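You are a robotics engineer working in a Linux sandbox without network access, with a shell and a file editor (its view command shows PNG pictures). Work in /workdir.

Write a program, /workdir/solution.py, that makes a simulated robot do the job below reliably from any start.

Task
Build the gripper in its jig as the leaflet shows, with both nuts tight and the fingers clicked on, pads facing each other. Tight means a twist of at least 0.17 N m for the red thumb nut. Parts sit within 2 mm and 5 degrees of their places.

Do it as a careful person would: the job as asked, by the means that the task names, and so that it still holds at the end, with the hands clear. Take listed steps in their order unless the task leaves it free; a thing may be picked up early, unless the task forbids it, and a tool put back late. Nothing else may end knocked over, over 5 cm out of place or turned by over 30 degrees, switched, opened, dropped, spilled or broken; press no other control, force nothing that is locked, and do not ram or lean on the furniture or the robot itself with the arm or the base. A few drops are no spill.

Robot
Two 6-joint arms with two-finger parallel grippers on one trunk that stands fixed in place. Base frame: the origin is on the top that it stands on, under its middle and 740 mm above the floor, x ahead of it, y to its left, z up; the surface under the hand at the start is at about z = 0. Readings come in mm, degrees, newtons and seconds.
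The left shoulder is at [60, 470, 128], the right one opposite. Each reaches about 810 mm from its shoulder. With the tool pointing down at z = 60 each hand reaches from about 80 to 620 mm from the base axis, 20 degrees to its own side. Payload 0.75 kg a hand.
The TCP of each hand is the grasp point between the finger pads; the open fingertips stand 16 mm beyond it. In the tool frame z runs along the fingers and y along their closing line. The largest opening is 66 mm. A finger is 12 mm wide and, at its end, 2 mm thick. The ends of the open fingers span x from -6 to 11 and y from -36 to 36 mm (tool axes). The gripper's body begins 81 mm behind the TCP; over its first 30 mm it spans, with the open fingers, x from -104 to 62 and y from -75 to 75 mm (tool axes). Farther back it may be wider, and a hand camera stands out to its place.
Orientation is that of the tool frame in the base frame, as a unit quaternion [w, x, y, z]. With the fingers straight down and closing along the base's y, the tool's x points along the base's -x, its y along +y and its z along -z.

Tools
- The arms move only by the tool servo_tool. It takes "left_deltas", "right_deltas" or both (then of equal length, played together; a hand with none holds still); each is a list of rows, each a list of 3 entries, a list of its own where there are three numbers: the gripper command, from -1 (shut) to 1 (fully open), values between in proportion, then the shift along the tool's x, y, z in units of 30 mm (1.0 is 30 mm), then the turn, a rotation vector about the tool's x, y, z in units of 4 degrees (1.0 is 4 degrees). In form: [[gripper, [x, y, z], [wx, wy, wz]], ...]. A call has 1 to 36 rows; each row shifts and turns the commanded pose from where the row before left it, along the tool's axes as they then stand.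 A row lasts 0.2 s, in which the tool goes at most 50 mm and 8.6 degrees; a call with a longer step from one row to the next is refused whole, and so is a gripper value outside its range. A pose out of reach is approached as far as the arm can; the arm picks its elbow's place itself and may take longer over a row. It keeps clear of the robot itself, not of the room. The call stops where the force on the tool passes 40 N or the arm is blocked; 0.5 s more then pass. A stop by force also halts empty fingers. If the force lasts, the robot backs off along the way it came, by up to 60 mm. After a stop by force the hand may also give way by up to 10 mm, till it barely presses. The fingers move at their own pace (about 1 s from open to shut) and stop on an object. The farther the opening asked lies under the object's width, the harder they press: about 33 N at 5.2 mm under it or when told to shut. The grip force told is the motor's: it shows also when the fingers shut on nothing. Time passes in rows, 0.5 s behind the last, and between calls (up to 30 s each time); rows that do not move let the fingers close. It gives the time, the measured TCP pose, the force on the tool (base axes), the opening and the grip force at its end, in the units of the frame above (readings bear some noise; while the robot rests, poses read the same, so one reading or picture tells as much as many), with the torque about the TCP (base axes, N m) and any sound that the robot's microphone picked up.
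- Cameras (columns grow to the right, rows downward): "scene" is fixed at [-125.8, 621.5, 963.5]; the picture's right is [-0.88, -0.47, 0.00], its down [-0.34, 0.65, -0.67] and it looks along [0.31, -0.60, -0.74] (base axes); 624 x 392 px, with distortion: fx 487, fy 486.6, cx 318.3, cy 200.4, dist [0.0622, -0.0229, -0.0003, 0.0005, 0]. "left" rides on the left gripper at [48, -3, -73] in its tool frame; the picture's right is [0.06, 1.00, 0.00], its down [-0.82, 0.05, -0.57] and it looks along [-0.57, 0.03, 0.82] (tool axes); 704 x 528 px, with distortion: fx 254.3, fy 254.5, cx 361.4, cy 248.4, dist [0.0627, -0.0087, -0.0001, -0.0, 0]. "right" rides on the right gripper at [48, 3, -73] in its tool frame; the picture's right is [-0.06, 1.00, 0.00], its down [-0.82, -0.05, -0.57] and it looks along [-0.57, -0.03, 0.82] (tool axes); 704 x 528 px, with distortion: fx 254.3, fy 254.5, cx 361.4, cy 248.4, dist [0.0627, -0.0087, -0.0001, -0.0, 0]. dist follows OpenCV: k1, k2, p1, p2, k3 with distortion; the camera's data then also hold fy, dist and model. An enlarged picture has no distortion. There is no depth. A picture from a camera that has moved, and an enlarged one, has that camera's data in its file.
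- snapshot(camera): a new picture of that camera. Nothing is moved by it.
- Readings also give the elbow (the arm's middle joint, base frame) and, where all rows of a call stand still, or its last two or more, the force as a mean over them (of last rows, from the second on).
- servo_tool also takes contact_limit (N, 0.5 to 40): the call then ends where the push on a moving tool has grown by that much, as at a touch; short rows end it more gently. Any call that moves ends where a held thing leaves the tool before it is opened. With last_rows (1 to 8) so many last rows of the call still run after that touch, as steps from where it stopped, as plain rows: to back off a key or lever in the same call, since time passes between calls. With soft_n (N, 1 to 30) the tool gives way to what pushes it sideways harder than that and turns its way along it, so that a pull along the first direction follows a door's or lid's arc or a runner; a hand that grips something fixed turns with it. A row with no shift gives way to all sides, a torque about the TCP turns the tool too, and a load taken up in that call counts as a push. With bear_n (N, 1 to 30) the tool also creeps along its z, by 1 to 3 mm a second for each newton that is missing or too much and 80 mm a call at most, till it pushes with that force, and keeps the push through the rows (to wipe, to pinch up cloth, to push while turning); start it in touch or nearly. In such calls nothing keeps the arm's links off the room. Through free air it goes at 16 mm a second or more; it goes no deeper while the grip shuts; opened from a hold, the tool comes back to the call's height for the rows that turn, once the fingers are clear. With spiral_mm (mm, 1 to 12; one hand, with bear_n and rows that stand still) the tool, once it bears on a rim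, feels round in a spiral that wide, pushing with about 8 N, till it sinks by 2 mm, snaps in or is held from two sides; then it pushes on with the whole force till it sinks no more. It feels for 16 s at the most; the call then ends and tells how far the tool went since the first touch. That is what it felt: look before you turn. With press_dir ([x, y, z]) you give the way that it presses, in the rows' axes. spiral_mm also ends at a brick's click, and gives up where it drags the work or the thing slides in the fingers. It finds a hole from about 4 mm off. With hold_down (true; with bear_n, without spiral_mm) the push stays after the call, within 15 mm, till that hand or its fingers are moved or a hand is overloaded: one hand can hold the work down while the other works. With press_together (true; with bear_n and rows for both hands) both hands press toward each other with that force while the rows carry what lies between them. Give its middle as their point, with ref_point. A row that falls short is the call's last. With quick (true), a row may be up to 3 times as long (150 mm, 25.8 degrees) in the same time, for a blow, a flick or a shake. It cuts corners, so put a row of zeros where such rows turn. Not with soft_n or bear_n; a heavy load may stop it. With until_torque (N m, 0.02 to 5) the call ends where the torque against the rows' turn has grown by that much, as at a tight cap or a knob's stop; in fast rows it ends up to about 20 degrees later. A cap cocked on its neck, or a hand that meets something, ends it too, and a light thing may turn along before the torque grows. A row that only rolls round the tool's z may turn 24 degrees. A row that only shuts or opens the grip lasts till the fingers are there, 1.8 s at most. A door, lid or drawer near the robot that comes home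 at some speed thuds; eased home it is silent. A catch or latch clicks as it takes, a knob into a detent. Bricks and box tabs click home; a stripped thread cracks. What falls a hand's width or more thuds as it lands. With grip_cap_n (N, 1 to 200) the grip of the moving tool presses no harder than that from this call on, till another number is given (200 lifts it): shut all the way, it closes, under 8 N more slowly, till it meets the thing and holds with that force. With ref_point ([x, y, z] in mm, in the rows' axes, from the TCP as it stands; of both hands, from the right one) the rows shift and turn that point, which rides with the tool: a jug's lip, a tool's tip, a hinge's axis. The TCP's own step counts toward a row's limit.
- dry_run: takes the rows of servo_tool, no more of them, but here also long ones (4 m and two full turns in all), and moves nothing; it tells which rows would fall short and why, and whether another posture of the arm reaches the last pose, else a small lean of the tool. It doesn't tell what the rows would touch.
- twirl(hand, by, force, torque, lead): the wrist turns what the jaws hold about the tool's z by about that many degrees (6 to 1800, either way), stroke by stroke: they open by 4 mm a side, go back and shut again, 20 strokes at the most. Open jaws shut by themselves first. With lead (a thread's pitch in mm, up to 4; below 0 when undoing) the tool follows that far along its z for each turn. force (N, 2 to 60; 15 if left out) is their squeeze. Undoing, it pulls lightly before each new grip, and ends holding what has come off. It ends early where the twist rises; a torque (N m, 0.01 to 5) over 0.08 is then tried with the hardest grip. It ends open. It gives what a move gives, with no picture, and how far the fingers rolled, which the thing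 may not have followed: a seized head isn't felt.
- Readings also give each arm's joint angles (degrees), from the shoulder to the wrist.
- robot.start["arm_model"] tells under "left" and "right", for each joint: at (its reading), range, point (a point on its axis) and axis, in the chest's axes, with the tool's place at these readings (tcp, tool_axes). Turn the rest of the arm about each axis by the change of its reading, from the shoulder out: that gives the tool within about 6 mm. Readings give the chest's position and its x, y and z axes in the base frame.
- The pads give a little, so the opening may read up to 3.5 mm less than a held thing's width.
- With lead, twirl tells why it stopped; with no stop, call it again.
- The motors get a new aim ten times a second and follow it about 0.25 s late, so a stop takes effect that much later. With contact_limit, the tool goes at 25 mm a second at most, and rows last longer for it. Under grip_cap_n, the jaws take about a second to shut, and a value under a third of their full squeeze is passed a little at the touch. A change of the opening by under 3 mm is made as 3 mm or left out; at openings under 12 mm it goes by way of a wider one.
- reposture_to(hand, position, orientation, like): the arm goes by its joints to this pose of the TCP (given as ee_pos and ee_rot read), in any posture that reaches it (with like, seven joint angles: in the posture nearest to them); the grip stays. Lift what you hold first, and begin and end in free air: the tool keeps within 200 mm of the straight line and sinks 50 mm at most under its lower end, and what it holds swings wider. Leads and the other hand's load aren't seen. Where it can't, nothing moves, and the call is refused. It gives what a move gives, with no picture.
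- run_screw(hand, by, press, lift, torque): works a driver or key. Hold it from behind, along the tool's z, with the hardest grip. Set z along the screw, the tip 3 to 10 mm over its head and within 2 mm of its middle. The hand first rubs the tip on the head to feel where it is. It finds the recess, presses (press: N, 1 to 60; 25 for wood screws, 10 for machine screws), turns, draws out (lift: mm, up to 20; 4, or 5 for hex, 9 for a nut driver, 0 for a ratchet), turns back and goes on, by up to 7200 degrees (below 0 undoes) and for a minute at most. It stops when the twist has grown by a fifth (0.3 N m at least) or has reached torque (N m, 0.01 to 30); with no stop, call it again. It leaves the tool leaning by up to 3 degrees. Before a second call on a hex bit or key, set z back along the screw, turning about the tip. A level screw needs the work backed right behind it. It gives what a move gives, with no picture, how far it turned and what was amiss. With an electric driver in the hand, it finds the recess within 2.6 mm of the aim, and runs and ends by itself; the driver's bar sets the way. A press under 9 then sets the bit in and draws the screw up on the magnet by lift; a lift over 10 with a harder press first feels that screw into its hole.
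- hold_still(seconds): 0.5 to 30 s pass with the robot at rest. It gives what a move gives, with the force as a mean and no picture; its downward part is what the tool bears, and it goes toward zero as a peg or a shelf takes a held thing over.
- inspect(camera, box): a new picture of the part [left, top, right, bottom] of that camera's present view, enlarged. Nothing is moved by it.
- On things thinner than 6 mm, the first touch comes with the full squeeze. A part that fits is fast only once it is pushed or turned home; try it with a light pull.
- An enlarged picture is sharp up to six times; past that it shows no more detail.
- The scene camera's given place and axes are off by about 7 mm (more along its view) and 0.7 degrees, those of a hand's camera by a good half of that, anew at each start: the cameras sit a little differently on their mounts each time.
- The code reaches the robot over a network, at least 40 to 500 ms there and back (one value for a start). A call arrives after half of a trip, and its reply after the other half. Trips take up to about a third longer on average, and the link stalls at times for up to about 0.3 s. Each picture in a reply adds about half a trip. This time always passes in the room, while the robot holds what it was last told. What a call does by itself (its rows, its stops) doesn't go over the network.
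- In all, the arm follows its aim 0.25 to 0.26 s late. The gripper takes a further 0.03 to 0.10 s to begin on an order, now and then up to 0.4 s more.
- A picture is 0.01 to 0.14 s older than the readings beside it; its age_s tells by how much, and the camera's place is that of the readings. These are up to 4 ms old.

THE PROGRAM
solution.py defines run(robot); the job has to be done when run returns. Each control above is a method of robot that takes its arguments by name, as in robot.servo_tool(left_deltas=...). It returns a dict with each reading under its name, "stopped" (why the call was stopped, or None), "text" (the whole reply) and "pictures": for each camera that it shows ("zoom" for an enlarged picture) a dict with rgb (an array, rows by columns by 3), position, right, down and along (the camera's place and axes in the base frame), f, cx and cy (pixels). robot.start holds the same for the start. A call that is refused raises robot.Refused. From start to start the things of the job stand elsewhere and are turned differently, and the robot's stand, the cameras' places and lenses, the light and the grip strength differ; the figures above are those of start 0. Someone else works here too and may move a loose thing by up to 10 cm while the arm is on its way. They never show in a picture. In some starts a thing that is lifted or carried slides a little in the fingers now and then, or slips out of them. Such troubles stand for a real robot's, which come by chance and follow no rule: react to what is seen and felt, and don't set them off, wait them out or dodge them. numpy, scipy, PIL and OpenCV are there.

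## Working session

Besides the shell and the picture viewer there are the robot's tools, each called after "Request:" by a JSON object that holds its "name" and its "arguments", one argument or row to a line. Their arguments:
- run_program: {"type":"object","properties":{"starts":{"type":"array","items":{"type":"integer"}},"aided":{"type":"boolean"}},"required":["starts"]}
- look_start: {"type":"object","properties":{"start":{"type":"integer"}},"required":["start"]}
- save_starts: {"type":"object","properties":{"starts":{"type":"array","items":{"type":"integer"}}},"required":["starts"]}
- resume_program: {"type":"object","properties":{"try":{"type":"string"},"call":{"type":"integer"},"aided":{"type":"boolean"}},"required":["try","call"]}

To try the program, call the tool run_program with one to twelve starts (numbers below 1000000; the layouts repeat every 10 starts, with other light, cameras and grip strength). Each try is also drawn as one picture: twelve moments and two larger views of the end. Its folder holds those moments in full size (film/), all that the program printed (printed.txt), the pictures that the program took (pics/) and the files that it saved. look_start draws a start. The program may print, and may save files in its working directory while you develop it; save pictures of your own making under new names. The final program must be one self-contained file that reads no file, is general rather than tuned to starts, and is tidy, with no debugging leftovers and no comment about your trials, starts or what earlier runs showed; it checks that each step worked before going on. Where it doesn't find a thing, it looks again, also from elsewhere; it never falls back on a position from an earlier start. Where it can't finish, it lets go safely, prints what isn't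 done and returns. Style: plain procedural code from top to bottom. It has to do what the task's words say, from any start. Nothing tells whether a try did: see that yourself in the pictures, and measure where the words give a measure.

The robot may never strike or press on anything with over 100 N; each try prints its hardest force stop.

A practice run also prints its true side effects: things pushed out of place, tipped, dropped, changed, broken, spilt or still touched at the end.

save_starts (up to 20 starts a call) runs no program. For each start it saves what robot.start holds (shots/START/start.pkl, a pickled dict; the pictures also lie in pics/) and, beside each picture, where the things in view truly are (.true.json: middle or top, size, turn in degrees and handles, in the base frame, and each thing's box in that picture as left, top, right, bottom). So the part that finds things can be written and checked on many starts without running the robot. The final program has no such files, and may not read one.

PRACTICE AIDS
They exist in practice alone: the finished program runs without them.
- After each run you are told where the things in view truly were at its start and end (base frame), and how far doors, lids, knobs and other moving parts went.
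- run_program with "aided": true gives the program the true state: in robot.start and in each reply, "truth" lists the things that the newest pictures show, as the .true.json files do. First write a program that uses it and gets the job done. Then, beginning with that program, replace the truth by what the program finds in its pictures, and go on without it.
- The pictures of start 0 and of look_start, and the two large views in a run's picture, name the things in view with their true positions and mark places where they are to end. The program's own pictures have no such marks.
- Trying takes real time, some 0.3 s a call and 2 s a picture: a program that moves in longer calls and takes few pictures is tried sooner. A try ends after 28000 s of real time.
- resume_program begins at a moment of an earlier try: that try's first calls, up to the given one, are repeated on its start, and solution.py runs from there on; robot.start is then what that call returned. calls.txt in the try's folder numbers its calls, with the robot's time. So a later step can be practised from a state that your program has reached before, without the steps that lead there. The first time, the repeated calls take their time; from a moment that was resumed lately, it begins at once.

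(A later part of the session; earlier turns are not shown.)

```bash
cd /workdir/dev; cat src/g_* src/h_*
```

```text
# ---------------------------------------------------------------- moving

def read(reply):
    listen(reply)
    for arm in arms.values():
        take_readings(arm, reply)
        follow_hand(arm)
    return reply


def listen(reply):
    if 'snap' in str(reply.get('heard')):
        for arm in arms.values():
            if arm['held']:
                arm['held']['clicked'] = True


def follow_hand(arm):
    if arm['held']:
        arm['held']['T'] = tool_at(arm) @ arm['hold']


def rows_through(arm, aims):
    poses = chain(arm, np.vstack([arm['aim'], aims]))[-1]
    return [[arm['grip'], (step[:3] / 30).tolist(), (step[3:] / 4).tolist()] for step in untwist(inv(poses[:-1]) @ poses[1:])]


def between(arm, a, b, length=40, turn=7.5):
    """Joint poses from a to b, in steps no longer than this."""
    poses = chain(arm, np.linspace(a, b, 7))[-1]
    steps = gap_between(poses[:-1], poses[1:])
    n = int(6 * max(norm(steps[:, :3], axis=1).max() / length, norm(steps[:, 3:], axis=1).max() / turn)) + 1
    return np.linspace(a, b, n + 1)[1:]


def servo(arm, rows, **options):
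    try:
        return read(robot.servo_tool(**{arm['hand'] + '_deltas': rows}, **options))
    except robot.Refused as refusal:
        raise Trouble(f'a move was refused: {refusal}') from refusal


def send(arm, aims, **options):
    """Takes the motors' aim through these joint poses."""
    aims = np.vstack([between(arm, a, b, 49, 8.4) for a, b in zip([arm['aim'], *aims], aims)])
    for first in range(0, len(aims), 36):
        reply = servo(arm, rows_through(arm, aims[first:first + 36]), **options)
        arm['aim'] = arm['q'] if reply['stopped'] else aims[first:first + 36][-1]
        if reply['stopped']:
            break
    return reply


def drive(arm, goals, pressing=False):
    """Takes the joints through the goals. The aim leads each joint by its friction, and what a joint
    then misses in free air shows where the aim really was."""
    start = expected = arm['q']
    aims, way = [arm['aim']], np.zeros(6)
    for goal in goals:
        moves = np.abs(goal - expected) > .012
        way = np.where(moves, np.sign(goal - expected), way)
        expected = np.where(moves, goal, expected)
        aims.append(np.where(moves, goal + way * FRICTION, aims[-1]))
    reply = send(arm, aims[1:] + aims[-1:] * 2 + ([] if pressing else [expected]))
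    if pressing:
        return reply
    if reply['stopped']:
        raise Trouble('the arm was stopped: ' + reply['stopped'])
    miss = arm['q'] - expected
    if norm(place_of(tool_at(arm)) - place_of(tool_at(arm, expected))) > 25 or 'out of reach' in reply['text']:
        send(arm, [arm['q']])
        raise Trouble('the arm fell short')
    arm['aim'] = arm['aim'] + miss * np.abs(way) * np.interp(np.abs(expected - start), (0, 3, 20), (.25, .45, .7))
    return reply


def line(arm, T, step=20):
    """Joint poses along a straight line of the tool."""
    here = tool_at(arm)
    move = gap_between(here, T)
    n = int(max(norm(move[:3]) / step, norm(move[3:]) / 4)) + 1
    steps = twist(np.outer(np.arange(1, n + 1) / n, move))
    return joints_for(arm, nudged(here, steps)).clip(*JOINT_RANGE.T)


def lift(arm, height, step=20):
    drive(arm, line(arm, raised(tool_at(arm), height), step))


def shoulder_step(arm, q, point, height):
    """The turn of the shoulder alone that raises the point by this much."""
    return np.eye(6)[1] * height / jacobian(arm, q, point)[2, 1]


def settle(arm, T, point, above=0, within=.4):
    """Brings a point of the tool exactly to its place at T, or to where the shoulder alone can lower it there."""
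    goal = joints_for(arm, T)
    goal = goal + shoulder_step(arm, goal, point, above)
    J = jacobian(arm, goal, point)
    sideways = J - np.outer(J[:, 1], J[2] / J[2, 1])
    sideways[2] = J[2]
    J = sideways / np.array([within, within, 1.4 * within + above / 2, 2 * within, 2 * within, within])[:, None]
    choices = np.array(list(itertools.product((0, 1), repeat=6)))
    for _ in range(7):
        miss = J @ (goal - arm['q'])
        steps = np.linalg.pinv(J * choices[:, None]) @ miss * choices
        best = (((miss - steps @ J.T) ** 2).sum(1) + choices @ (.4 * (J * SCATTER) ** 2).sum(0) + .1 * choices.sum(1)).argmin()
        if norm(miss) < 1.3 or best == 0:
            break
        drive(arm, [arm['q'] + steps[best]])


def set_jaws(arm, gap):
    grip = float(np.clip(gap / 33 - 1, -1, 1))
    if grip != arm['grip']:
        arm['grip'] = grip
        servo(arm, [[grip, [0, 0, 0], [0, 0, 0]]])


def hand_points(gap):
    return np.vstack([(JAW_POINTS + [0, gap / 2, 0]) * [1, s, 1] for s in BOTH] + [PALM_POINTS])


def obstacles(*left_out):
    return [(SHAPES[part['kind']], part['T']) for part in parts if not any(part is other for other in left_out)] + FIXED


def distances(points, things):
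    """How far each point lies from the nearest of these things; 99 where none is near."""
    flat = points.reshape(-1, 3)
    gaps = np.full(len(flat), 99.)
    for m, T in things:
        corners = carry(T, m['corners'])
        near = np.flatnonzero(flat[:, 2] < corners[:, 2].max() + 45)
        near = near[((flat[near] > corners.min(0) - 45) & (flat[near] < corners.max(0) + 45)).all(1)]
        gaps[near] = np.minimum(gaps[near], depth_in(m, carry(inv(T), flat[near])))
    return gaps.reshape(points.shape[:-1])


def over_bench(points):
    """How high points lie over the bench and the unknown things on it."""
    cell = np.round((points[..., :2] - BENCH[0, 0, :2]) / CELL).astype(int).clip(0, np.array(BENCH.shape[:2]) - 1)
    return points[..., 2] - world['heights'][cell[..., 0], cell[..., 1]]


def room_for(arm, q, gap, things):
    """How far the hand and forearm keep from these things, and from the bench, at each joint pose."""
    frames = chain(arm, q)
    forearm = carry(frames[3], [(0, 0, -along) for along in range(0, 200, 25)])
    points = np.concatenate([carry(tool_at(arm, q), hand_points(gap)), forearm], -2)
    padding = np.r_[PADDING, [35] * 8]
    return (distances(points, things) - padding).min(-1), (over_bench(points) - padding).min(-1)


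def robot_allows(arm, path):
    """Whether the robot would follow this path; three rows lead up to its start."""
    make_way(arm)
    picks = np.unique(np.linspace(0, len(path) - 1, 30).round().astype(int))
    aims = np.vstack([np.linspace(arm['aim'], path[0], 5)[1:-1], path[picks]])
    text = robot.dry_run(**{arm['hand'] + '_deltas': rows_through(arm, aims)})['text']
    short = re.search(r'would fall short: row [\d, ]*?(\d+) \(', text)
    return 'every row is in reach' in text or bool(short) and int(short[1]) <= 3


def clearance(arm, q):
    """How far the hand and what it holds keep from all else, at each joint pose."""
    things = obstacles(arm['held'])
    room = np.minimum(*room_for(arm, q, arm['gap'], things))
    if arm['held']:
        points = carry(tool_at(arm, q) @ arm['hold'], SKINS[arm['held']['kind']])
        room = np.minimum(room, np.minimum(distances(points, things), over_bench(points)).min(-1))
    return room


def route_is_clear(arm, corners, margin):
    path = np.vstack([corners[:1]] + [between(arm, a, b, 12, 5) for a, b in zip(corners, corners[1:])])
    room, tools = clearance(arm, path), tool_at(arm, path)
    from_ends = [end + .15 * norm(place_of(tools) - place_of(T), axis=1) for end, T in zip(room[[0, -1]], tools[[0, -1]])]
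    return (room > np.minimum(np.minimum(*from_ends) - 3, margin)).all() and robot_allows(arm, path)


def travel(arm, T):
    """Takes the hand to T through free air: directly, over the things, or drawn in toward the shoulder."""
    make_way(arm)
    arm['fix'] = SAME
    follow_hand(arm)

    def via(pose, height, radius):
        out = place_of(pose)[:2] - arm['shoulder'][:2]
        spot = arm['shoulder'][:2] + out * min(1, radius / norm(out))
        return joints_for(arm, frame([*spot, height], pose[:3, :3])).clip(*(JOINT_RANGE + [2, -2]).T)

    here, top = tool_at(arm), max(tool_at(arm)[2, 3], T[2, 3])
    routes = [[]] + [[via(here, top + up, 999), via(T, top + up, 999)] for up in (0, 40, 80, 130)]
    routes += [[via(*end, radius) for end, radius in zip([(here, height)] * 2 + [(T, height)] * 2, (999, near, near, 999))]
               for height in (top + 20, max(top + 60, 200)) for near in (400, 300, 220)]
    for margin, route in itertools.product((16, 7), routes):
        corners = [arm['q'], *route, joints_for(arm, T)]
        if route_is_clear(arm, corners, margin):
            arm['busy'] = True
            for corner in corners[1:]:
                if np.abs(corner - arm['q']).max() > 1 or corner is corners[-1]:
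                    drive(arm, between(arm, arm['q'], corner))
            return
    raise Trouble('no clear way for the hand')


def make_way(arm):
    for other in arms.values():
        if other is not arm and other['busy']:
            park(other)


def park(arm):
    arm['busy'] = False
    travel(arm, shift(250, 390 * arm['side'], 240) @ spin('z', -25 * arm['side']) @ DOWN)
    arm['busy'] = False


# ---------------------------------------------------------------- choosing grips

HOVER = 60
LOW_POINTS = [(PAD + 5, 0, TIP), (PAD - 5, 0, TIP), (68, 0, -66), (-110, 0, -82)]
CLOSING = dict(x=spin('z', 90), y=SAME, z=spin('x', 90), notch=spin('z', 15))
# Where each kind can be gripped: along which of its axes the jaws close, the width there, the middles of the
# gripped faces, how far beyond them the fingertips may end, and a handicap.
HOLDS = dict(
    plate=[('y', 48, [(x, 0, 6) for x in (0, -18, 18, -34, 34)], (-1, 1.5, 4), 0),
           ('x', 5.8, [(-53, 0, 50), (53, 0, 50)], (6,), 8)],
    motor=[('y', 35, [(0, 0, 24), (-9, 0, 24), (9, 0, 24)], (3, 12), 0)],
    body=[('y', 48, [(x, 0, 34) for x in (0, -18, 18, -36, 36)], (2, 14), 0),
          ('z', 44.5, [(x, 18, 22.25) for x in (0, -30, 30, -48, 48)], (3,), 5)],
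    pinion=[('y', 13.4, [(0, 0, 15)], (2, 2.9), 0), ('notch', 26.4, [(0, 0, 4.2)], (1, 2.5, 4, 6), 6)],
    rack=[('y', 7, [(20, 1.5, 16)], (1, 3.5), 0), ('x', 14, [(20, 1.5, 16)], (1, 3.5), 1),
          ('y', 9.7, [(-18.8, .15, 5), (0, .15, 5)], (1, 3), 5), ('x', 14, [(20, 1.5, 17.5)], (-1, 0, 1), 6),
          ('x', 52.8, [(.6, 2, 5.5)], (-1.5, -.5, .5), 6)],
    cover=[('y', 48, [(x, 0, 4) for x in (0, -18, 18, -36, 36)], (-1, .8, 2.6), 0),
           ('z', 7.5, [(0, 16, 3.75), (-48, 18, 3.75), (48, 18, 3.75)], (6,), 5)],
    nut=[('y', 22, [(0, 0, 10)], (3, 7), 0), ('y', 22, [(-3, 0, 8.5), (0, 0, 8.5), (3, 0, 8.5)], (1, 3), 6)],
    finger=[('y', 18, [(-2.5, 0, 22), (-2.5, 0, 28), (-2, 0, 33)], (0, 4), 0), ('y', 32.5, [(0, 7.25, 8)], (-2, 2, 6), 1),
            ('x', 18, [(0, 16, 8), (0, 0, 8)], (2, 6), 2)])
# How far above its place a part first meets what takes it.
ENTRY = dict(plate=5.6, motor=4, body=59.5, pinion=17, rack=10.5, cover=21.5, nut=7.5, finger=11.5)
# How far the hand may lean at the place, where it has to turn or to press there.
MOST_LEAN = dict(nut=5, finger=26)


def weight_middle(kind):
    solids = SHAPES[kind]['solids']
    return np.average([solid.mean(0) for solid in solids], 0, [ConvexHull(solid).volume for solid in solids])


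def same_turns(kind):
    return spin('z', np.arange(0, 360, max(KINDS[kind][2], 30)))


@functools.cache
def rests_of(kind, steadiness=.04):
    """The ways a part can lie on the bench, the usual one first."""
    corners, centre, rests = SHAPES[kind]['corners'], weight_middle(kind), [KINDS[kind][3]]
    for plane in np.unique(ConvexHull(corners).equations.round(3), axis=0):
        turn = frame(R=Rotation.align_vectors([0, 0, -1], plane[:3])[0].as_matrix())
        feet = carry(turn, corners - centre)
        height = -feet[:, 2].min()
        feet = feet[feet[:, 2] < .4 - height, :2]
        steady = -ConvexHull(feet, qhull_options='QJ').equations[:, 2].max() / height > max(steadiness, height / 400)
        turns = spin('z', np.arange(0, 360, KINDS[kind][2] if KINDS[kind][2] > 30 else 3))
        if steady and all(((rest @ turns)[:, 2, :3] @ turn[2, :3]).max() < .98 for rest in rests):
            long = np.linalg.eigh(np.cov(carry(turn, SKINS[kind])[:, :2].T))[1][:, 1]
            rests.append(spin('z', -np.degrees(np.arctan2(long[1], long[0]))) @ turn)
    return [resting(kind, turn) for turn in rests]


@functools.cache
def grips_of(kind):
    """All grips on a part: the tool's pose in the part's frame, the width gripped and the grip's handicap."""
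    m, centre, grips = SHAPES[kind], weight_middle(kind), []
    pad = np.stack(np.meshgrid(PAD + np.arange(-4, 5, 2), [1], TIP - np.arange(.5, 20)), -1).reshape(-1, 3)
    aside = 0 if kind == 'nut' else -PAD  # a nut has to lie on the wrist's axis
    for axis, width, middles, depths, handicap in HOLDS[kind]:
        pads = np.array([pad * [1, s * (width / 2 - min(1.2, width / 8)), 1] for s in BOTH])
        for spot, depth, tilt, flip in itertools.product(middles, depths, np.arange(0, 360, 12), (0, 180)):
            tool = frame(spot) @ CLOSING[axis] @ spin('y', tilt) @ spin('z', flip) @ shift(aside, 0, depth - TIP)
            touch = (depth_in(m, carry(tool, pads)) < 0).sum(1).min()
            if touch >= 8 and (depth_in(m, carry(tool, hand_points(opening(width)))) - PADDING).min() > 2:
                lever = norm((centre - spot)[:2]) * norm(m['high'] - m['low']) / 2500
                grips.append(dict(tool=tool, width=width, cost=handicap + 40 / touch + lever))
    return grips


def opening(width):
    return min(max(width + 9, 15), 66)


def strain(arm, tools, hover, most_lean=63):
    """How awkward these tool poses are for the arm; endless where they are out of reach."""
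    lean = 180 - lean_of(tools)
    cost = np.full(lean.shape, np.inf)
    fair = (lean < most_lean) & (np.abs(tools[..., 2, 1]) < .76)
    q = np.array([joints_for(arm, raised(tools[fair], height)) for height in (0, hover)])
    spare = np.minimum(q - JOINT_RANGE[:, 0], JOINT_RANGE[:, 1] - q).min(0)
    cost[fair] = np.where(spare.min(-1) > 2, (lean[fair] / 30) ** 2 + 20 * tools[fair][:, 2, 1] ** 2 + 15 / spare.min(-1).clip(1), np.inf)
    return cost


def crowding(arm, part, pose, grip, hover, least=1.2):
    """How tight it is for the hand to come down to a part at this pose; endless where it doesn't fit."""
    q = joints_for(arm, raised(pose @ grip['tool'], hover * np.linspace(0, 1, 10) ** 2))
    things, bench = (room.min() for room in room_for(arm, q, opening(grip['width']), obstacles(part)))
    things += 1.7 * part.get('askew', False)  # the jaws may brush what a fallen part lies on
    return 8 / max(things, 1) if min(things, bench) > least else np.inf


def free_spots(part):
    """Roomy places on the bench to set a part down, among them one that both arms reach."""
    room = CELL * cv2.distanceTransform(world['bare'].astype(np.uint8), cv2.DIST_L2, 5)
    for other in parts:
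        if other is not part:
            room = np.minimum(room, CELL * cv2.distanceTransform((~footprint(other, 0)).astype(np.uint8), cv2.DIST_L2, 5))
    reach = np.array([norm(BENCH[..., :2] - arm['shoulder'][:2], axis=-1) for arm in arms.values()])
    room[(reach.min(0) < 250) | (reach.min(0) > 530) | (room < norm(np.ptp(SHAPES[part['kind']]['corners'], 0)) / 2 + 8)] = 0
    spots = []
    for wanted in [reach.max(0) < 560] + [True] * 6:
        cell = np.unravel_index((room * wanted).argmax(), room.shape)
        if (room * wanted)[cell] > 0:
            spots.append(BENCH[cell])
            room[norm(BENCH - BENCH[cell], axis=2) < 90] = 0
    return np.reshape(spots, (-1, 3))


def footprint(part, rim):
    mask = np.zeros(BENCH.shape[:2], np.uint8)
    cells = (carry(part['T'], SHAPES[part['kind']]['corners']) - BENCH[0, 0])[:, 1::-1] / CELL
    cv2.fillConvexPoly(mask, cv2.convexHull(cells.round().astype(np.int32)), 1)
    return cv2.dilate(mask, np.ones((2 * rim + 1,) * 2)) > 0


def stops_for(part, rests):
    turned_rests = spin('z', np.arange(0, 360, 30))[:, None] @ np.array(rests)
    return (frame(free_spots(part))[:, None, None] @ turned_rests).reshape(-1, 4, 4)


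def tipped(part, angle):
    """The part on the bench, turned by this much toward upright."""
    R = part['T'][:3, :3]
    axis = np.cross(R[:, 2], (0, 0, 1)) if R[2, 2] ** 2 < .99 else R[:, 1]
    turn = axis / norm(axis) * min(angle, lean_of(part['T']))
    return resting(part['kind'], twist([0, 0, 0, *turn]) @ frame(R=R))


def plan(part, place=None, rest=None):
    """The first leg of the easiest way to bring a part to its place, by way of the bench where one grip won't do.
    With no place given, any roomy spot will do, to lie there in the given rest or in any. Gives the arm, the grip,
    the part's pose as that grip counts it, where to put it, and whether that is its place; or None."""
    kind, turns = part['kind'], same_turns(part['kind'])
    grips, n = grips_of(kind), len(turns)
    options = list(itertools.product(arms.values(), grips))
    handicaps = np.array([3 + grip['cost'] + 2 * grip.get(arm['hand'], 0) for arm, grip in options])
    plain = [resting(kind, SAME)] + [resting(kind, frame(R=part['T'][:3, :3]))] * int(lean_of(part['T']) > 8 and not part.get('askew'))
    for rests in (plain, plain + rests_of(kind, .2)) if rest is None else ([rest],):
        stops = stops_for(part, rests)
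        poses = np.concatenate([part['T'] @ turns, (part['T'] if place is None else place) @ turns, stops])
        goals = np.arange(2 * n, len(poses)) if place is None else np.arange(n, 2 * n)
        hovers = np.r_[[HOVER] * n, [ENTRY[kind] + 20] * n, [HOVER] * len(stops)]
        tools = poses[:, None] @ np.array([grip['tool'] for grip in grips])
        cost = np.hstack([np.vstack([strain(arm, tools[:n], HOVER - 15),
                                     strain(arm, tools[n:2 * n], ENTRY[kind] + 5, MOST_LEAN.get(kind, 63)),
                                     strain(arm, tools[2 * n:], HOVER - 15)]) for arm in arms.values()])
        cost[np.tile(carry(tools, LOW_POINTS)[..., 2].min(-1) < 1.2, 2)] = np.inf
        checks = np.zeros(cost.shape, int)
        while legs := cheapest_legs(cost, handicaps, n, goals):
            ends = [(i, g) for a, g, b in legs for i in (a, b)]
            level = min(checks[end] for end in ends)
            if level == 2:
                a, g, b = legs[0]
                return *options[g], poses[a], poses[b], b < 2 * n
            for i, g in ends:
                if checks[i, g] == level:
                    checks[i, g] += 1
                    arm, grip = options[g]
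                    cost[i, g] += (crowding, self_crowding)[level](arm, part, poses[i], grip, hovers[i])


def self_crowding(arm, part, pose, grip, hover):
    """Endless where the robot won't take its hand so near to itself."""
    q = joints_for(arm, raised(pose @ grip['tool'], np.linspace(hover, 0, 4)))
    if room_for(arm, q, 66, FIXED)[0].min() > 30:
        return 0
    return 0 if robot_allows(arm, q) else np.inf


def cheapest_legs(cost, handicaps, n, goals):
    """The cheapest chain of (from, grip, to) from one of the first n poses to one of the goals."""
    reached, history, best = np.where(np.arange(len(cost)) < n, 0, np.inf), [], (np.inf, 0, 0)
    for count in range(4):
        taken = reached[:, None] + cost
        put = taken.min(0) + handicaps + cost
        history.append((taken.argmin(0), put.argmin(1)))
        reached = put.min(1)
        best = min([best] + [(reached[goal], count + 1, goal) for goal in goals], key=lambda b: b[0])
        reached[:2 * n] = np.inf
        if reached.min() + handicaps.min() >= best[0]:
            break
    legs, end = [], best[2]
    for starts, grips in history[:best[1]][::-1]:
        legs.insert(0, (starts[grips[end]], grips[end], end))
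        end = legs[0][0]
    return legs
```

```bash
cd /workdir/dev; cat src/i_* src/j_h*
```

```text
# ---------------------------------------------------------------- surveying

def facing(arm, point, yaw=0):
    """The tool pointing down, turned by yaw from where its camera is on the shoulder's side."""
    x, y = np.subtract(point[:2], arm['shoulder'][:2])
    return spin('z', np.degrees(np.arctan2(y, x)) + yaw) @ DOWN


def viewpoint(arm, point, height, yaw=0, pitch=0, sway=0):
    """The tool pose at this height from which the camera sees the point clear of the fingers."""
    turn = facing(arm, point, yaw) @ spin('y', pitch) @ spin('x', sway)
    ray, eye = turn[:3, :3] @ (-.2, 0, 1), turn[:3, :3] @ place_of(arm['mount'])
    return frame(point - eye + ray * (height + eye[2] - point[2]) / ray[2]) @ turn


def try_travel(arm, T):
    if not in_reach(arm, T) or min(room_for(arm, joints_for(arm, T), 66, obstacles(arm['held']))) < 10:
        return False
    try:
        travel(arm, T)
    except Trouble:
        return False
    return True


def hover_over(point, height, most):
    """Brings the nearer hand's camera over a point, in one way after another; gives the arm each time."""
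    nearest = sorted(arms.values(), key=lambda arm: norm(arm['shoulder'] - point))
    for arm, up, pitch, yaw in itertools.product(nearest, (0, 60), (0, 20), (0, 45, -45, 90, -90)):
        if most and try_travel(arm, viewpoint(arm, point, height + up, yaw, pitch)):
            set_jaws(arm, 66)
            most -= 1
            yield arm


def sweep(places):
    """Wide pictures of the bench from over these places."""
    for arm in arms.values():
        for x, y in places:
            if try_travel(arm, shift(x, y * arm['side'], 240) @ spin('z', -90 * arm['side']) @ DOWN):
                set_jaws(arm, 66)
                yield look(arm)


def sight_jig(view, doubt, good):
    """Measures the jig in a picture for the calibration."""
    m, T = SHAPES['jig'], world['jig']
    view.pop('jig', None)
    if doubt[0] > 3:
        starts = search(view, m, yawed(T, np.arange(-8, 9, 4)), grid(3 * doubt[0], 2.5), 2.5, view['fixed'])
        T = fit(view, m, starts[0][1], view['fixed'], doubt, (24, 16, 12, 8))[0] if starts else T
    T, quality, firm = fit_well(view, m, T, view['fixed'], doubt, tries=3)
    if quality > good:
        note_jig(view, T, firm)


def recalibrate(views, doubt, good):
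    for view in views:
        sight_jig(view, doubt, good)
    calibrate(views)
    parts[0]['T'] = world['jig']


def find_jig(views):
    found = find(views, 'jig', [SAME], (20, 20, 10, 4, 4, 20))
    return found[0] if found and found[0]['score'] > .55 else None


def calibrate_on_jig(views):
    """Calibrates both arms, roughly on the wide pictures and then on close ones from all sides."""
    world['jig'] = shift(*parts[0]['T'][:2, 3], 0) @ spin('z', untwist(parts[0]['T'])[5])
    recalibrate(views, (15, 15, 10, 4, 4, 4), .65)
    recalibrate(views, (3, 3, 3, 1, 1, 1), .65)
    map_bench(views)
    centre, close = place_of(world['jig']) + [0, 0, 8], []
    for arm in reversed(arms.values()):
        for height, yaw, pitch, sway in ((130, 0, 0, 0), (120, 0, 28, 0), (130, 75, 0, 0), (130, 75, 0, 22), (130, 150, -15, 0),
                                         (130, 0, -20, 0), (130, -75, 0, 0), (130, -75, 0, -22), (130, -150, -15, 0)):
            if try_travel(arm, viewpoint(arm, centre, height, yaw, pitch, sway)):
                set_jaws(arm, 66)
                close.append(look(arm, carry(world['jig'], SHAPES['jig']['corners']), 16))
        match_readings(arm, [view for view in views + close if view['hand'] == arm['hand']])
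    for view in close:
        sight_jig(aim_view(view), (6, 6, 6, 3, 3, 3), .7)
    calibrate(views + close)
    for _ in range(2):
        recalibrate(views + close, (1.5, 1.5, 1.5, .5, .5, .5), .7)
    if any(sum('jig' in view and view['hand'] == hand for view in views + close) < 3 for hand in arms):
        raise Trouble('the jig could not be measured')


def confirm(arm, part):
    """Takes a closer look at a doubtful match; gives the better match, or None."""
    kind = part['kind']
    view = look(arm, carry(part['T'], SHAPES[kind]['corners']), 30)
    found = match(view, kind, frame((*middle(part)[:2], 0)), resting(kind, frame(R=part['T'][:3, :3])), tries=6)
    return max((part for part in found if part['score'] > .6 and not overlaps(part)), key=lambda part: part['score'], default=None)


def seek(kind, batches, rests):
    """Looks for one more part of this kind on the bench, in one batch of pictures after another."""
    checked = []
    for batch in batches:
        found = find(batch, kind, rests)[:4]
        while found:
            part = found.pop(0)
            if part['score'] < .75:
                if sum(norm(middle(part) - place) < 15 for place in checked) >= (2 if part['score'] > .55 else 1):
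                    continue
                checked.append(middle(part))
                arm = next(hover_over(middle(part), 110 if len(checked) % 2 else 140, 1), None)
                part = arm and confirm(arm, part)
                if arm and not part:
                    found = [other for other in find([look(arm)], kind, rests)[:1] if other['score'] > .5] + found
            if part:
                return likeliest_rest(part, rests) if len(rests) > 1 else part


def seek_everywhere(kind, rests):
    return seek(kind, ([view] for view in sweep(SECOND_SWEEP + FIRST_SWEEP)), rests)


def seek_askew(kind, spot):
    """Looks near a spot for a part that has fallen on something else. A match has to hold in the next picture."""
    found = []
    for arm in hover_over(spot + [0, 0, 30], 190, 4):
        view = look(arm, spot + box(-70, 70, -70, 70, 30, 60))
        for part in found[:3]:
            again = match_askew(view, kind, part['T'])
            if min(part['score'], again['score']) > .6 and norm(middle(part) - middle(again)) < 8:
                return again
        found = find_askew(view, kind, spot)


def add_part(kind, part):
    if not part:
        raise Trouble(f'a {kind} is nowhere to be seen')
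    if kind == 'cover' and part['T'][2, 2] < 0:  # it is the same either way up
        part['T'] = part['T'] @ shift(0, 0, 7.5) @ DOWN
    parts.append(part)


FIRST_SWEEP = [(220, 390), (100, 290), (150, 170), (120, 50)]
SECOND_SWEEP = [(250, 340), (250, 170), (220, 20), (20, 200)]


def survey():
    """Calibrates the arms and finds the jig, the free bench top and all the parts."""
    world.update({'heights': np.zeros(BENCH.shape[:2]), 'off bench': np.zeros(BENCH.shape[:2], bool)})
    views = list(sweep(FIRST_SWEEP))
    jig = find_jig(views) or find_jig(views := views + list(sweep(SECOND_SWEEP)))
    if not jig:
        raise Trouble('the jig is nowhere to be seen')
    parts.append(dict(jig, fitted=True))
    calibrate_on_jig(views)
    map_bench(views)
    for kind, (count, *_) in list(KINDS.items())[1:]:
        for _ in range(count):
            add_part(kind, seek(kind, [views], rests_of(kind)[:1]) or seek_everywhere(kind, rests_of(kind)[:1]))
    for part in parts[1:]:
        world['bare'] |= footprint(part, 4) & ~world['off bench']


# ---------------------------------------------------------------- picking and placing

SLIDING = ('rack', 'finger')
# How far a fitted part may seem to be from its place: along it, across it, in height and in its lean.
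SEATED = dict(plate=(1.7, 1.7, 2.5, 2), motor=(1.7, 1.7, 2.3, 3), body=(1.7, 1.7, 3.2, 2), pinion=(1.7, 1.7, 3, 4),
              rack=(9, 1.7, 2.8, 3), cover=(1.7, 1.7, 3.2, 2), nut=(2, 2, 3.5, 4), finger=(9, 2.5, 3.5, 5))


def forget(part):
    parts[:] = [other for other in parts if other is not part]
    for arm in arms.values():
        if arm['held'] is part:
            arm['held'] = None
    world['last seen'] = middle(part) * [1, 1, 0]


def measure(arm, part, doubt, span=0):
    """Looks closely at a part that is not held; gives its pose and how well that fits."""
    m, T = SHAPES[part['kind']], part['T']
    view = look(arm, carry(T, m['corners']), 6 + span)
    others = around(view, part)
    starts = search(view, m, yawed(T, np.arange(-6, 7, 3)), grid(span, 1), 1, others) if span else []
    return fit_well(view, m, starts[0][1] if starts else T, others, doubt, prior=T)[:2]


def look_at_group(arm, members, margin):
    """A picture of parts that move as one, their model in the frame of the first, and all that may hide them."""
    base = members[0]['T']
    m = joined([(SHAPES[part['kind']], inv(base) @ part['T']) for part in members])
    view = look(arm, carry(base, m['corners']), margin)
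    return view, m, base, around(view, *members)


def anchor(arm):
    """Corrects the arm's pose, so that the assembly shows in its picture where it is known to be."""
    arm['fix'] = SAME
    view, m, base, others = look_at_group(arm, [part for part in parts if part['fitted']], 8)
    T, quality, _ = fit_well(view, m, base, others, (1.2, 1.2, 1, .3, .3, .5), axes=base, tries=3, good=.75)
    if quality > .55:
        arm['fix'] = base @ inv(T)
        follow_hand(arm)


def see_slide(arm, end):
    """Measures how far one rack has slid; tells whether the picture left no doubt."""
    view, m, base, others = look_at_group(arm, sliders(end), 14)
    m['length'] *= np.where(np.abs(m['D'][:, 0]) < .7, 1, .03)  # edges along the slide tell nothing
    results = search(view, m, base @ frame(grid(10, .5, np.eye(3)[:1])), grid(.5, .5, base[:3, 1:3].T), .5, others)
    rivals = [score for score, T in results if norm(place_of(T - results[0][1])) > 1.7]
    sure = bool(rivals) and results[0][0] > max(.25, rivals[0] / .85)
    if sure:
        T = fit(view, m, results[0][1], others, (.4, .3, .4, .1, .1, .1), (3, 2), axes=base)[0]
        note_slide(end, (inv(base) @ T)[0, 3])
    return sure


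def see_racks():
    """Measures the racks from over the assembly, from several sides if need be."""
    unsure = [end for end in (0, 1) if sliders(end)]
    for arm in hover_over(place_of(world['jig']) + [0, 0, 80], 180, 4) if unsure else ():
        anchor(arm)
        unsure = [end for end in unsure if not see_slide(arm, end)]
        if not unsure:
            return


def sliders(end):
    """One of the racks and its finger, as far as they are fitted."""
    return [part for kind in SLIDING for part in parts if part['kind'] == kind and part['fitted'] and part['end'] == end]


def note_slide(end, step):
    for part in sliders(end):
        part['T'] = part['T'] @ shift(step, 0, 0)


def slide_of(end):
    """How far a rack stands out from its place. One that is not in yet will follow the other, by the pinion."""
    racks = sliders(end) or sliders(1 - end)
    return (inv(racks[0]['place']) @ racks[0]['T'])[0, 3] if racks else 0


def seat_of(part):
    """Where the part has to go now."""
    return part['place'] @ shift(slide_of(part['end']) if part['kind'] in SLIDING else 0, 0, 0)


def see_hold(arm):
    """Measures how the part sits in the hand; gives how far it had shifted."""
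    part = arm['held']
    m = SHAPES[part['kind']]
    view = look(arm, carry(part['T'], m['corners']), 5)
    before, others = part['T'], around(view, part)
    fits = [fit_well(view, m, before, others, (1.5, .6, 1.5, 1, 3, 1), axes=view['tool'], good=.8)]
    pivot = view['tool'] @ shift(PAD, 0, 10)
    for swing, turn, step, loss in ((30, 0, 1, .08), (60, 18, 2, .16)):
        if max(quality for _, quality, _ in fits) < arm['sharpness'] - loss:
            turns = spin('y', np.arange(-swing, swing + 1, 5))[:, None] @ spin('z', np.arange(-turn, turn + 1, 6))
            starts = search(view, m, pivot @ turns.reshape(-1, 4, 4) @ inv(pivot) @ before,
                            grid(12, step, view['tool'][:3, [0, 2]].T), step, others)
            fits += [fit_well(view, m, T, others, (3, .6 * step, 3, 1.5 * step, 6, 1.5 * step), axes=view['tool'], tries=2)
                     for _, T in starts[:4]]
    T, quality, _ = max(fits, key=lambda result: result[1])
    if quality < .5:
        raise Trouble(f'the {part["kind"]} is not seen in the hand')
    arm.update(hold=inv(view['tool']) @ T, sharpness=max(quality, arm['sharpness'] - .03))
    part['T'] = T
    return norm(carry(T, m['corners']) - carry(before, m['corners']), axis=1).max()


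def still_gripping(arm):
    return arm['width'] - 4.5 < arm['gap'] < arm['width'] + 2.5


def take_hold(arm, part, grip):
    """Comes down on a part and shuts the jaws on it."""
    travel(arm, raised(part['T'] @ grip['tool'], HOVER))
    set_jaws(arm, 66)
    loose = np.array([0, 0, 2, 2, 2, 0]) * part.get('askew', False)
    T, quality = measure(arm, part, loose + (8, 8, 1.5, .7, .7, 8), 10)
    if quality < .6:
        forget(part)
        raise Trouble(f'the {part["kind"]} is not where it was')
    part['T'] = T
    if not (in_reach(arm, T @ grip['tool']) and crowding(arm, part, T, grip, HOVER) < np.inf):
        raise Trouble(f'the {part["kind"]} needs another grip')
    set_jaws(arm, opening(grip['width']) + 4)
    drive(arm, line(arm, raised(T @ grip['tool'], HOVER - 10)))
    set_jaws(arm, opening(grip['width']))
    drive(arm, line(arm, raised(T @ grip['tool'], 12), 12))
    T, quality = measure(arm, part, loose / 2 + (2, 2, 1, .5, .5, 2))
    if quality < .5:
        raise Trouble(f'the {part["kind"]} has shifted')
    part['T'] = T
    settle(arm, T @ grip['tool'], (0, 0, TIP - 5), within=.6)
    set_jaws(arm, 0)
    arm.update(held=part, sharpness=quality, width=grip['width'], hold=inv(tool_at(arm)) @ T)
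    arm['hold'][1, 3] = inv(grip['tool'])[1, 3]
    if not still_gripping(arm):
        let_go(arm)
        forget(part)
        raise Trouble(f'the jaws missed the {part["kind"]}')


def pick(arm, part, grip):
    take_hold(arm, part, grip)
    lift(arm, 8, 4)
    lift(arm, HOVER - 8)
    see_hold(arm)


def let_go(arm):
    arm['held'] = None
    set_jaws(arm, opening(arm['width']))
    lift(arm, HOVER, 12)


def foot_of(kind, pose):
    """The point of the part that lies lowest under its middle at this pose."""
    corners = carry(pose, SHAPES[kind]['corners'])
    return carry(inv(pose), [[*(corners.min(0) + corners.max(0))[:2] / 2, corners[:, 2].min()]])[0]


def held_foot(arm, pose):
    return carry(arm['hold'], [foot_of(arm['held']['kind'], pose)])[0]


def off_from(arm, pose):
    """Where the foot of the held part is, from where it would be at this pose."""
    foot = [foot_of(arm['held']['kind'], pose)]
    return (carry(arm['held']['T'], foot) - carry(pose, foot))[0]


def lower(arm, pose, below):
    """Lowers the held part by the shoulder alone, to this pose and a little beyond."""
    steps = np.linspace(0, off_from(arm, pose)[2] + below, 4)[1:]
    drive(arm, [arm['q'] + shoulder_step(arm, arm['q'], held_foot(arm, pose), -step) for step in steps], True)


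def relax(arm):
    send(arm, [arm['q']])


def present_grip(arm):
    return dict(tool=inv(arm['hold']), width=arm['width'])


def check_room(arm, pose):
    """Makes sure that the part, as it now sits in the hand, can still be put at this pose."""
    part, grip = arm['held'], present_grip(arm)
    if not (still_gripping(arm) and in_reach(arm, pose @ grip['tool']) and crowding(arm, part, pose, grip, 30, -1) < np.inf):
        raise Trouble(f'the {part["kind"]} has slid too far in the hand')


def set_down(arm, pose):
    """Sets the held part on the bench."""
    part = arm['held']
    travel(arm, raised(pose @ inv(arm['hold']), HOVER - 15))
    with contextlib.suppress(Trouble):
        see_hold(arm)
    check_room(arm, pose)
    drive(arm, line(arm, raised(pose @ inv(arm['hold']), 8), 12))
    settle(arm, pose @ inv(arm['hold']), held_foot(arm, pose), 4, 1)
    lower(arm, pose, 2.5)
    relax(arm)
    let_go(arm)
    part.update(T=pose, askew=False)


def stir(arm, pose, radius):
    """Rubs the held part in a spiral about this pose, so that it can drop in. The shoulder presses it down
    meanwhile, and the joints with little friction move it."""
    foot = held_foot(arm, pose)
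    turn = np.linspace(0, 5 * np.pi, 26)
    size = radius * np.interp(turn, turn[[0, -3, -1]], (.3, 1, 0))
    along = np.minimum(size, 1.2 if arm['held']['kind'] == 'rack' else radius)
    moves = np.c_[np.c_[along * np.cos(turn), size * np.sin(turn)] @ pose[:2, :2].T - off_from(arm, pose)[:2],
                  np.zeros((26, 3)), gap_between(arm['held']['T'], pose)[5] + .25 * size * np.sin(1.7 * turn)]
    weights = np.array([1, 1, .5, .4, .4, 2])
    J = np.vstack([weights[:, None] * jacobian(arm, arm['q'], foot), np.diag(FRICTION * [1, 99, 6, 1, 1, 1])])
    steps = (moves * weights) @ np.linalg.pinv(J)[:, :6].T
    steps[:, 1] = 0
    drive(arm, arm['q'] + shoulder_step(arm, arm['q'], foot, -4) + steps, True)


def press_down(arm, place):
    """Lowers the part step by step, stirring it wherever it catches; tells whether it got down."""
    entry, radii = ENTRY[arm['held']['kind']], [2, 3, 4]
    goal = entry - 5
    lower(arm, place, -goal)
    while (height := off_from(arm, place)[2]) > min(entry / 2.5, 3):
        if height > goal + 3.5:
            if not radii:
                return False
            stir(arm, place, radii.pop(0))
            see_hold(arm)
            goal = height - 5.5
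        else:
            goal = max(height - 7, -4)
            drive(arm, line(arm, raised(place @ inv(arm['hold']), goal), 4), True)
    return True


def standing_off(arm, place, height):
    """The tool pose that holds the part this high over the entry of its place, and well off the camera mast."""
    kind, away = arm['held']['kind'], place_of(place) * [1, 1, 0]
    pose = raised(place, ENTRY[kind] + height)
    room = distances(carry(pose, SKINS[kind]), FIXED).min()
    return frame(away / norm(away) * max(0, 10 - room)) @ pose @ inv(arm['hold'])


def bring_over(arm, place):
    """Carries the held part to just over the entry of its place."""
    travel(arm, standing_off(arm, place, 20))
    see_hold(arm)
    anchor(arm)


def hold_at_entry(arm, place):
    """Holds the part just over the entry of its place, measuring it in the hand till it stays put."""
    entry = raised(place, ENTRY[arm['held']['kind']])
    check_room(arm, place)
    drive(arm, line(arm, standing_off(arm, place, 5), 8))
    for _ in range(4):
        settle(arm, entry @ inv(arm['hold']), held_foot(arm, entry), 4)
        if see_hold(arm) < .8:
            return


def insert(arm):
    """Lowers the held part into its place."""
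    part = arm['held']
    bring_over(arm, seat_of(part))
    for _ in range(3):
        hold_at_entry(arm, seat_of(part))
        seated = press_down(arm, seat_of(part))
        relax(arm)
        if seated or part.get('clicked'):
            return
    raise Trouble(f'the {part["kind"]} does not go in')


def misfit(part):
    """How far a part is from its place: along it, across it, in height and in its lean."""
    off = inv(seat_of(part)) @ part['T']
    return np.r_[np.abs(place_of(off)), lean_of(off)]


def sits_within(arm, part, limits):
    """Measures a part that has been let go on the assembly, from several sides if need be; tells whether it is
    this near to its place."""
    set_jaws(arm, 66)
    m, left_at, best = SHAPES[part['kind']], part['T'], .55
    for arm in itertools.chain([arm], hover_over(middle(part), 180, 2)):
        anchor(arm)
        view = look(arm, carry(left_at, m['corners']), 12)
        others = around(view, part)
        starts = [left_at] + [T for _, T in search(view, m, [seat_of(part)], grid(7, 1), 1, others)]
        T, quality, _ = max((fit_well(view, m, T, others, (1.5, 1.5, 1.5, 1.5, 1.5, 2)) for T in starts), key=lambda result: result[1])
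        if quality > max(.55, best - .08):
            part['T'], best = T, max(best, quality)
            if (misfit(part) < limits).all():
                return True
    if best == .55:
        forget(part)
    return False


def check_seat(arm, part):
    """A part that has been let go counts as fitted if it is seen to sit in its place."""
    if not sits_within(arm, part, SEATED[part['kind']]):
        raise Trouble(f'the {part["kind"]} does not sit right')
    slide = (inv(seat_of(part)) @ part['T'])[0, 3]
    part.update(T=seat_of(part), fitted=True)
    if part['kind'] in SLIDING:
        note_slide(part['end'], slide)
    if part['kind'] == 'rack' and part['end'] == 1:
        see_racks()
        if abs(slide_of(0) - slide_of(1)) > 3.1:
            part['fitted'] = False
            raise Trouble('the racks are a tooth apart')
```

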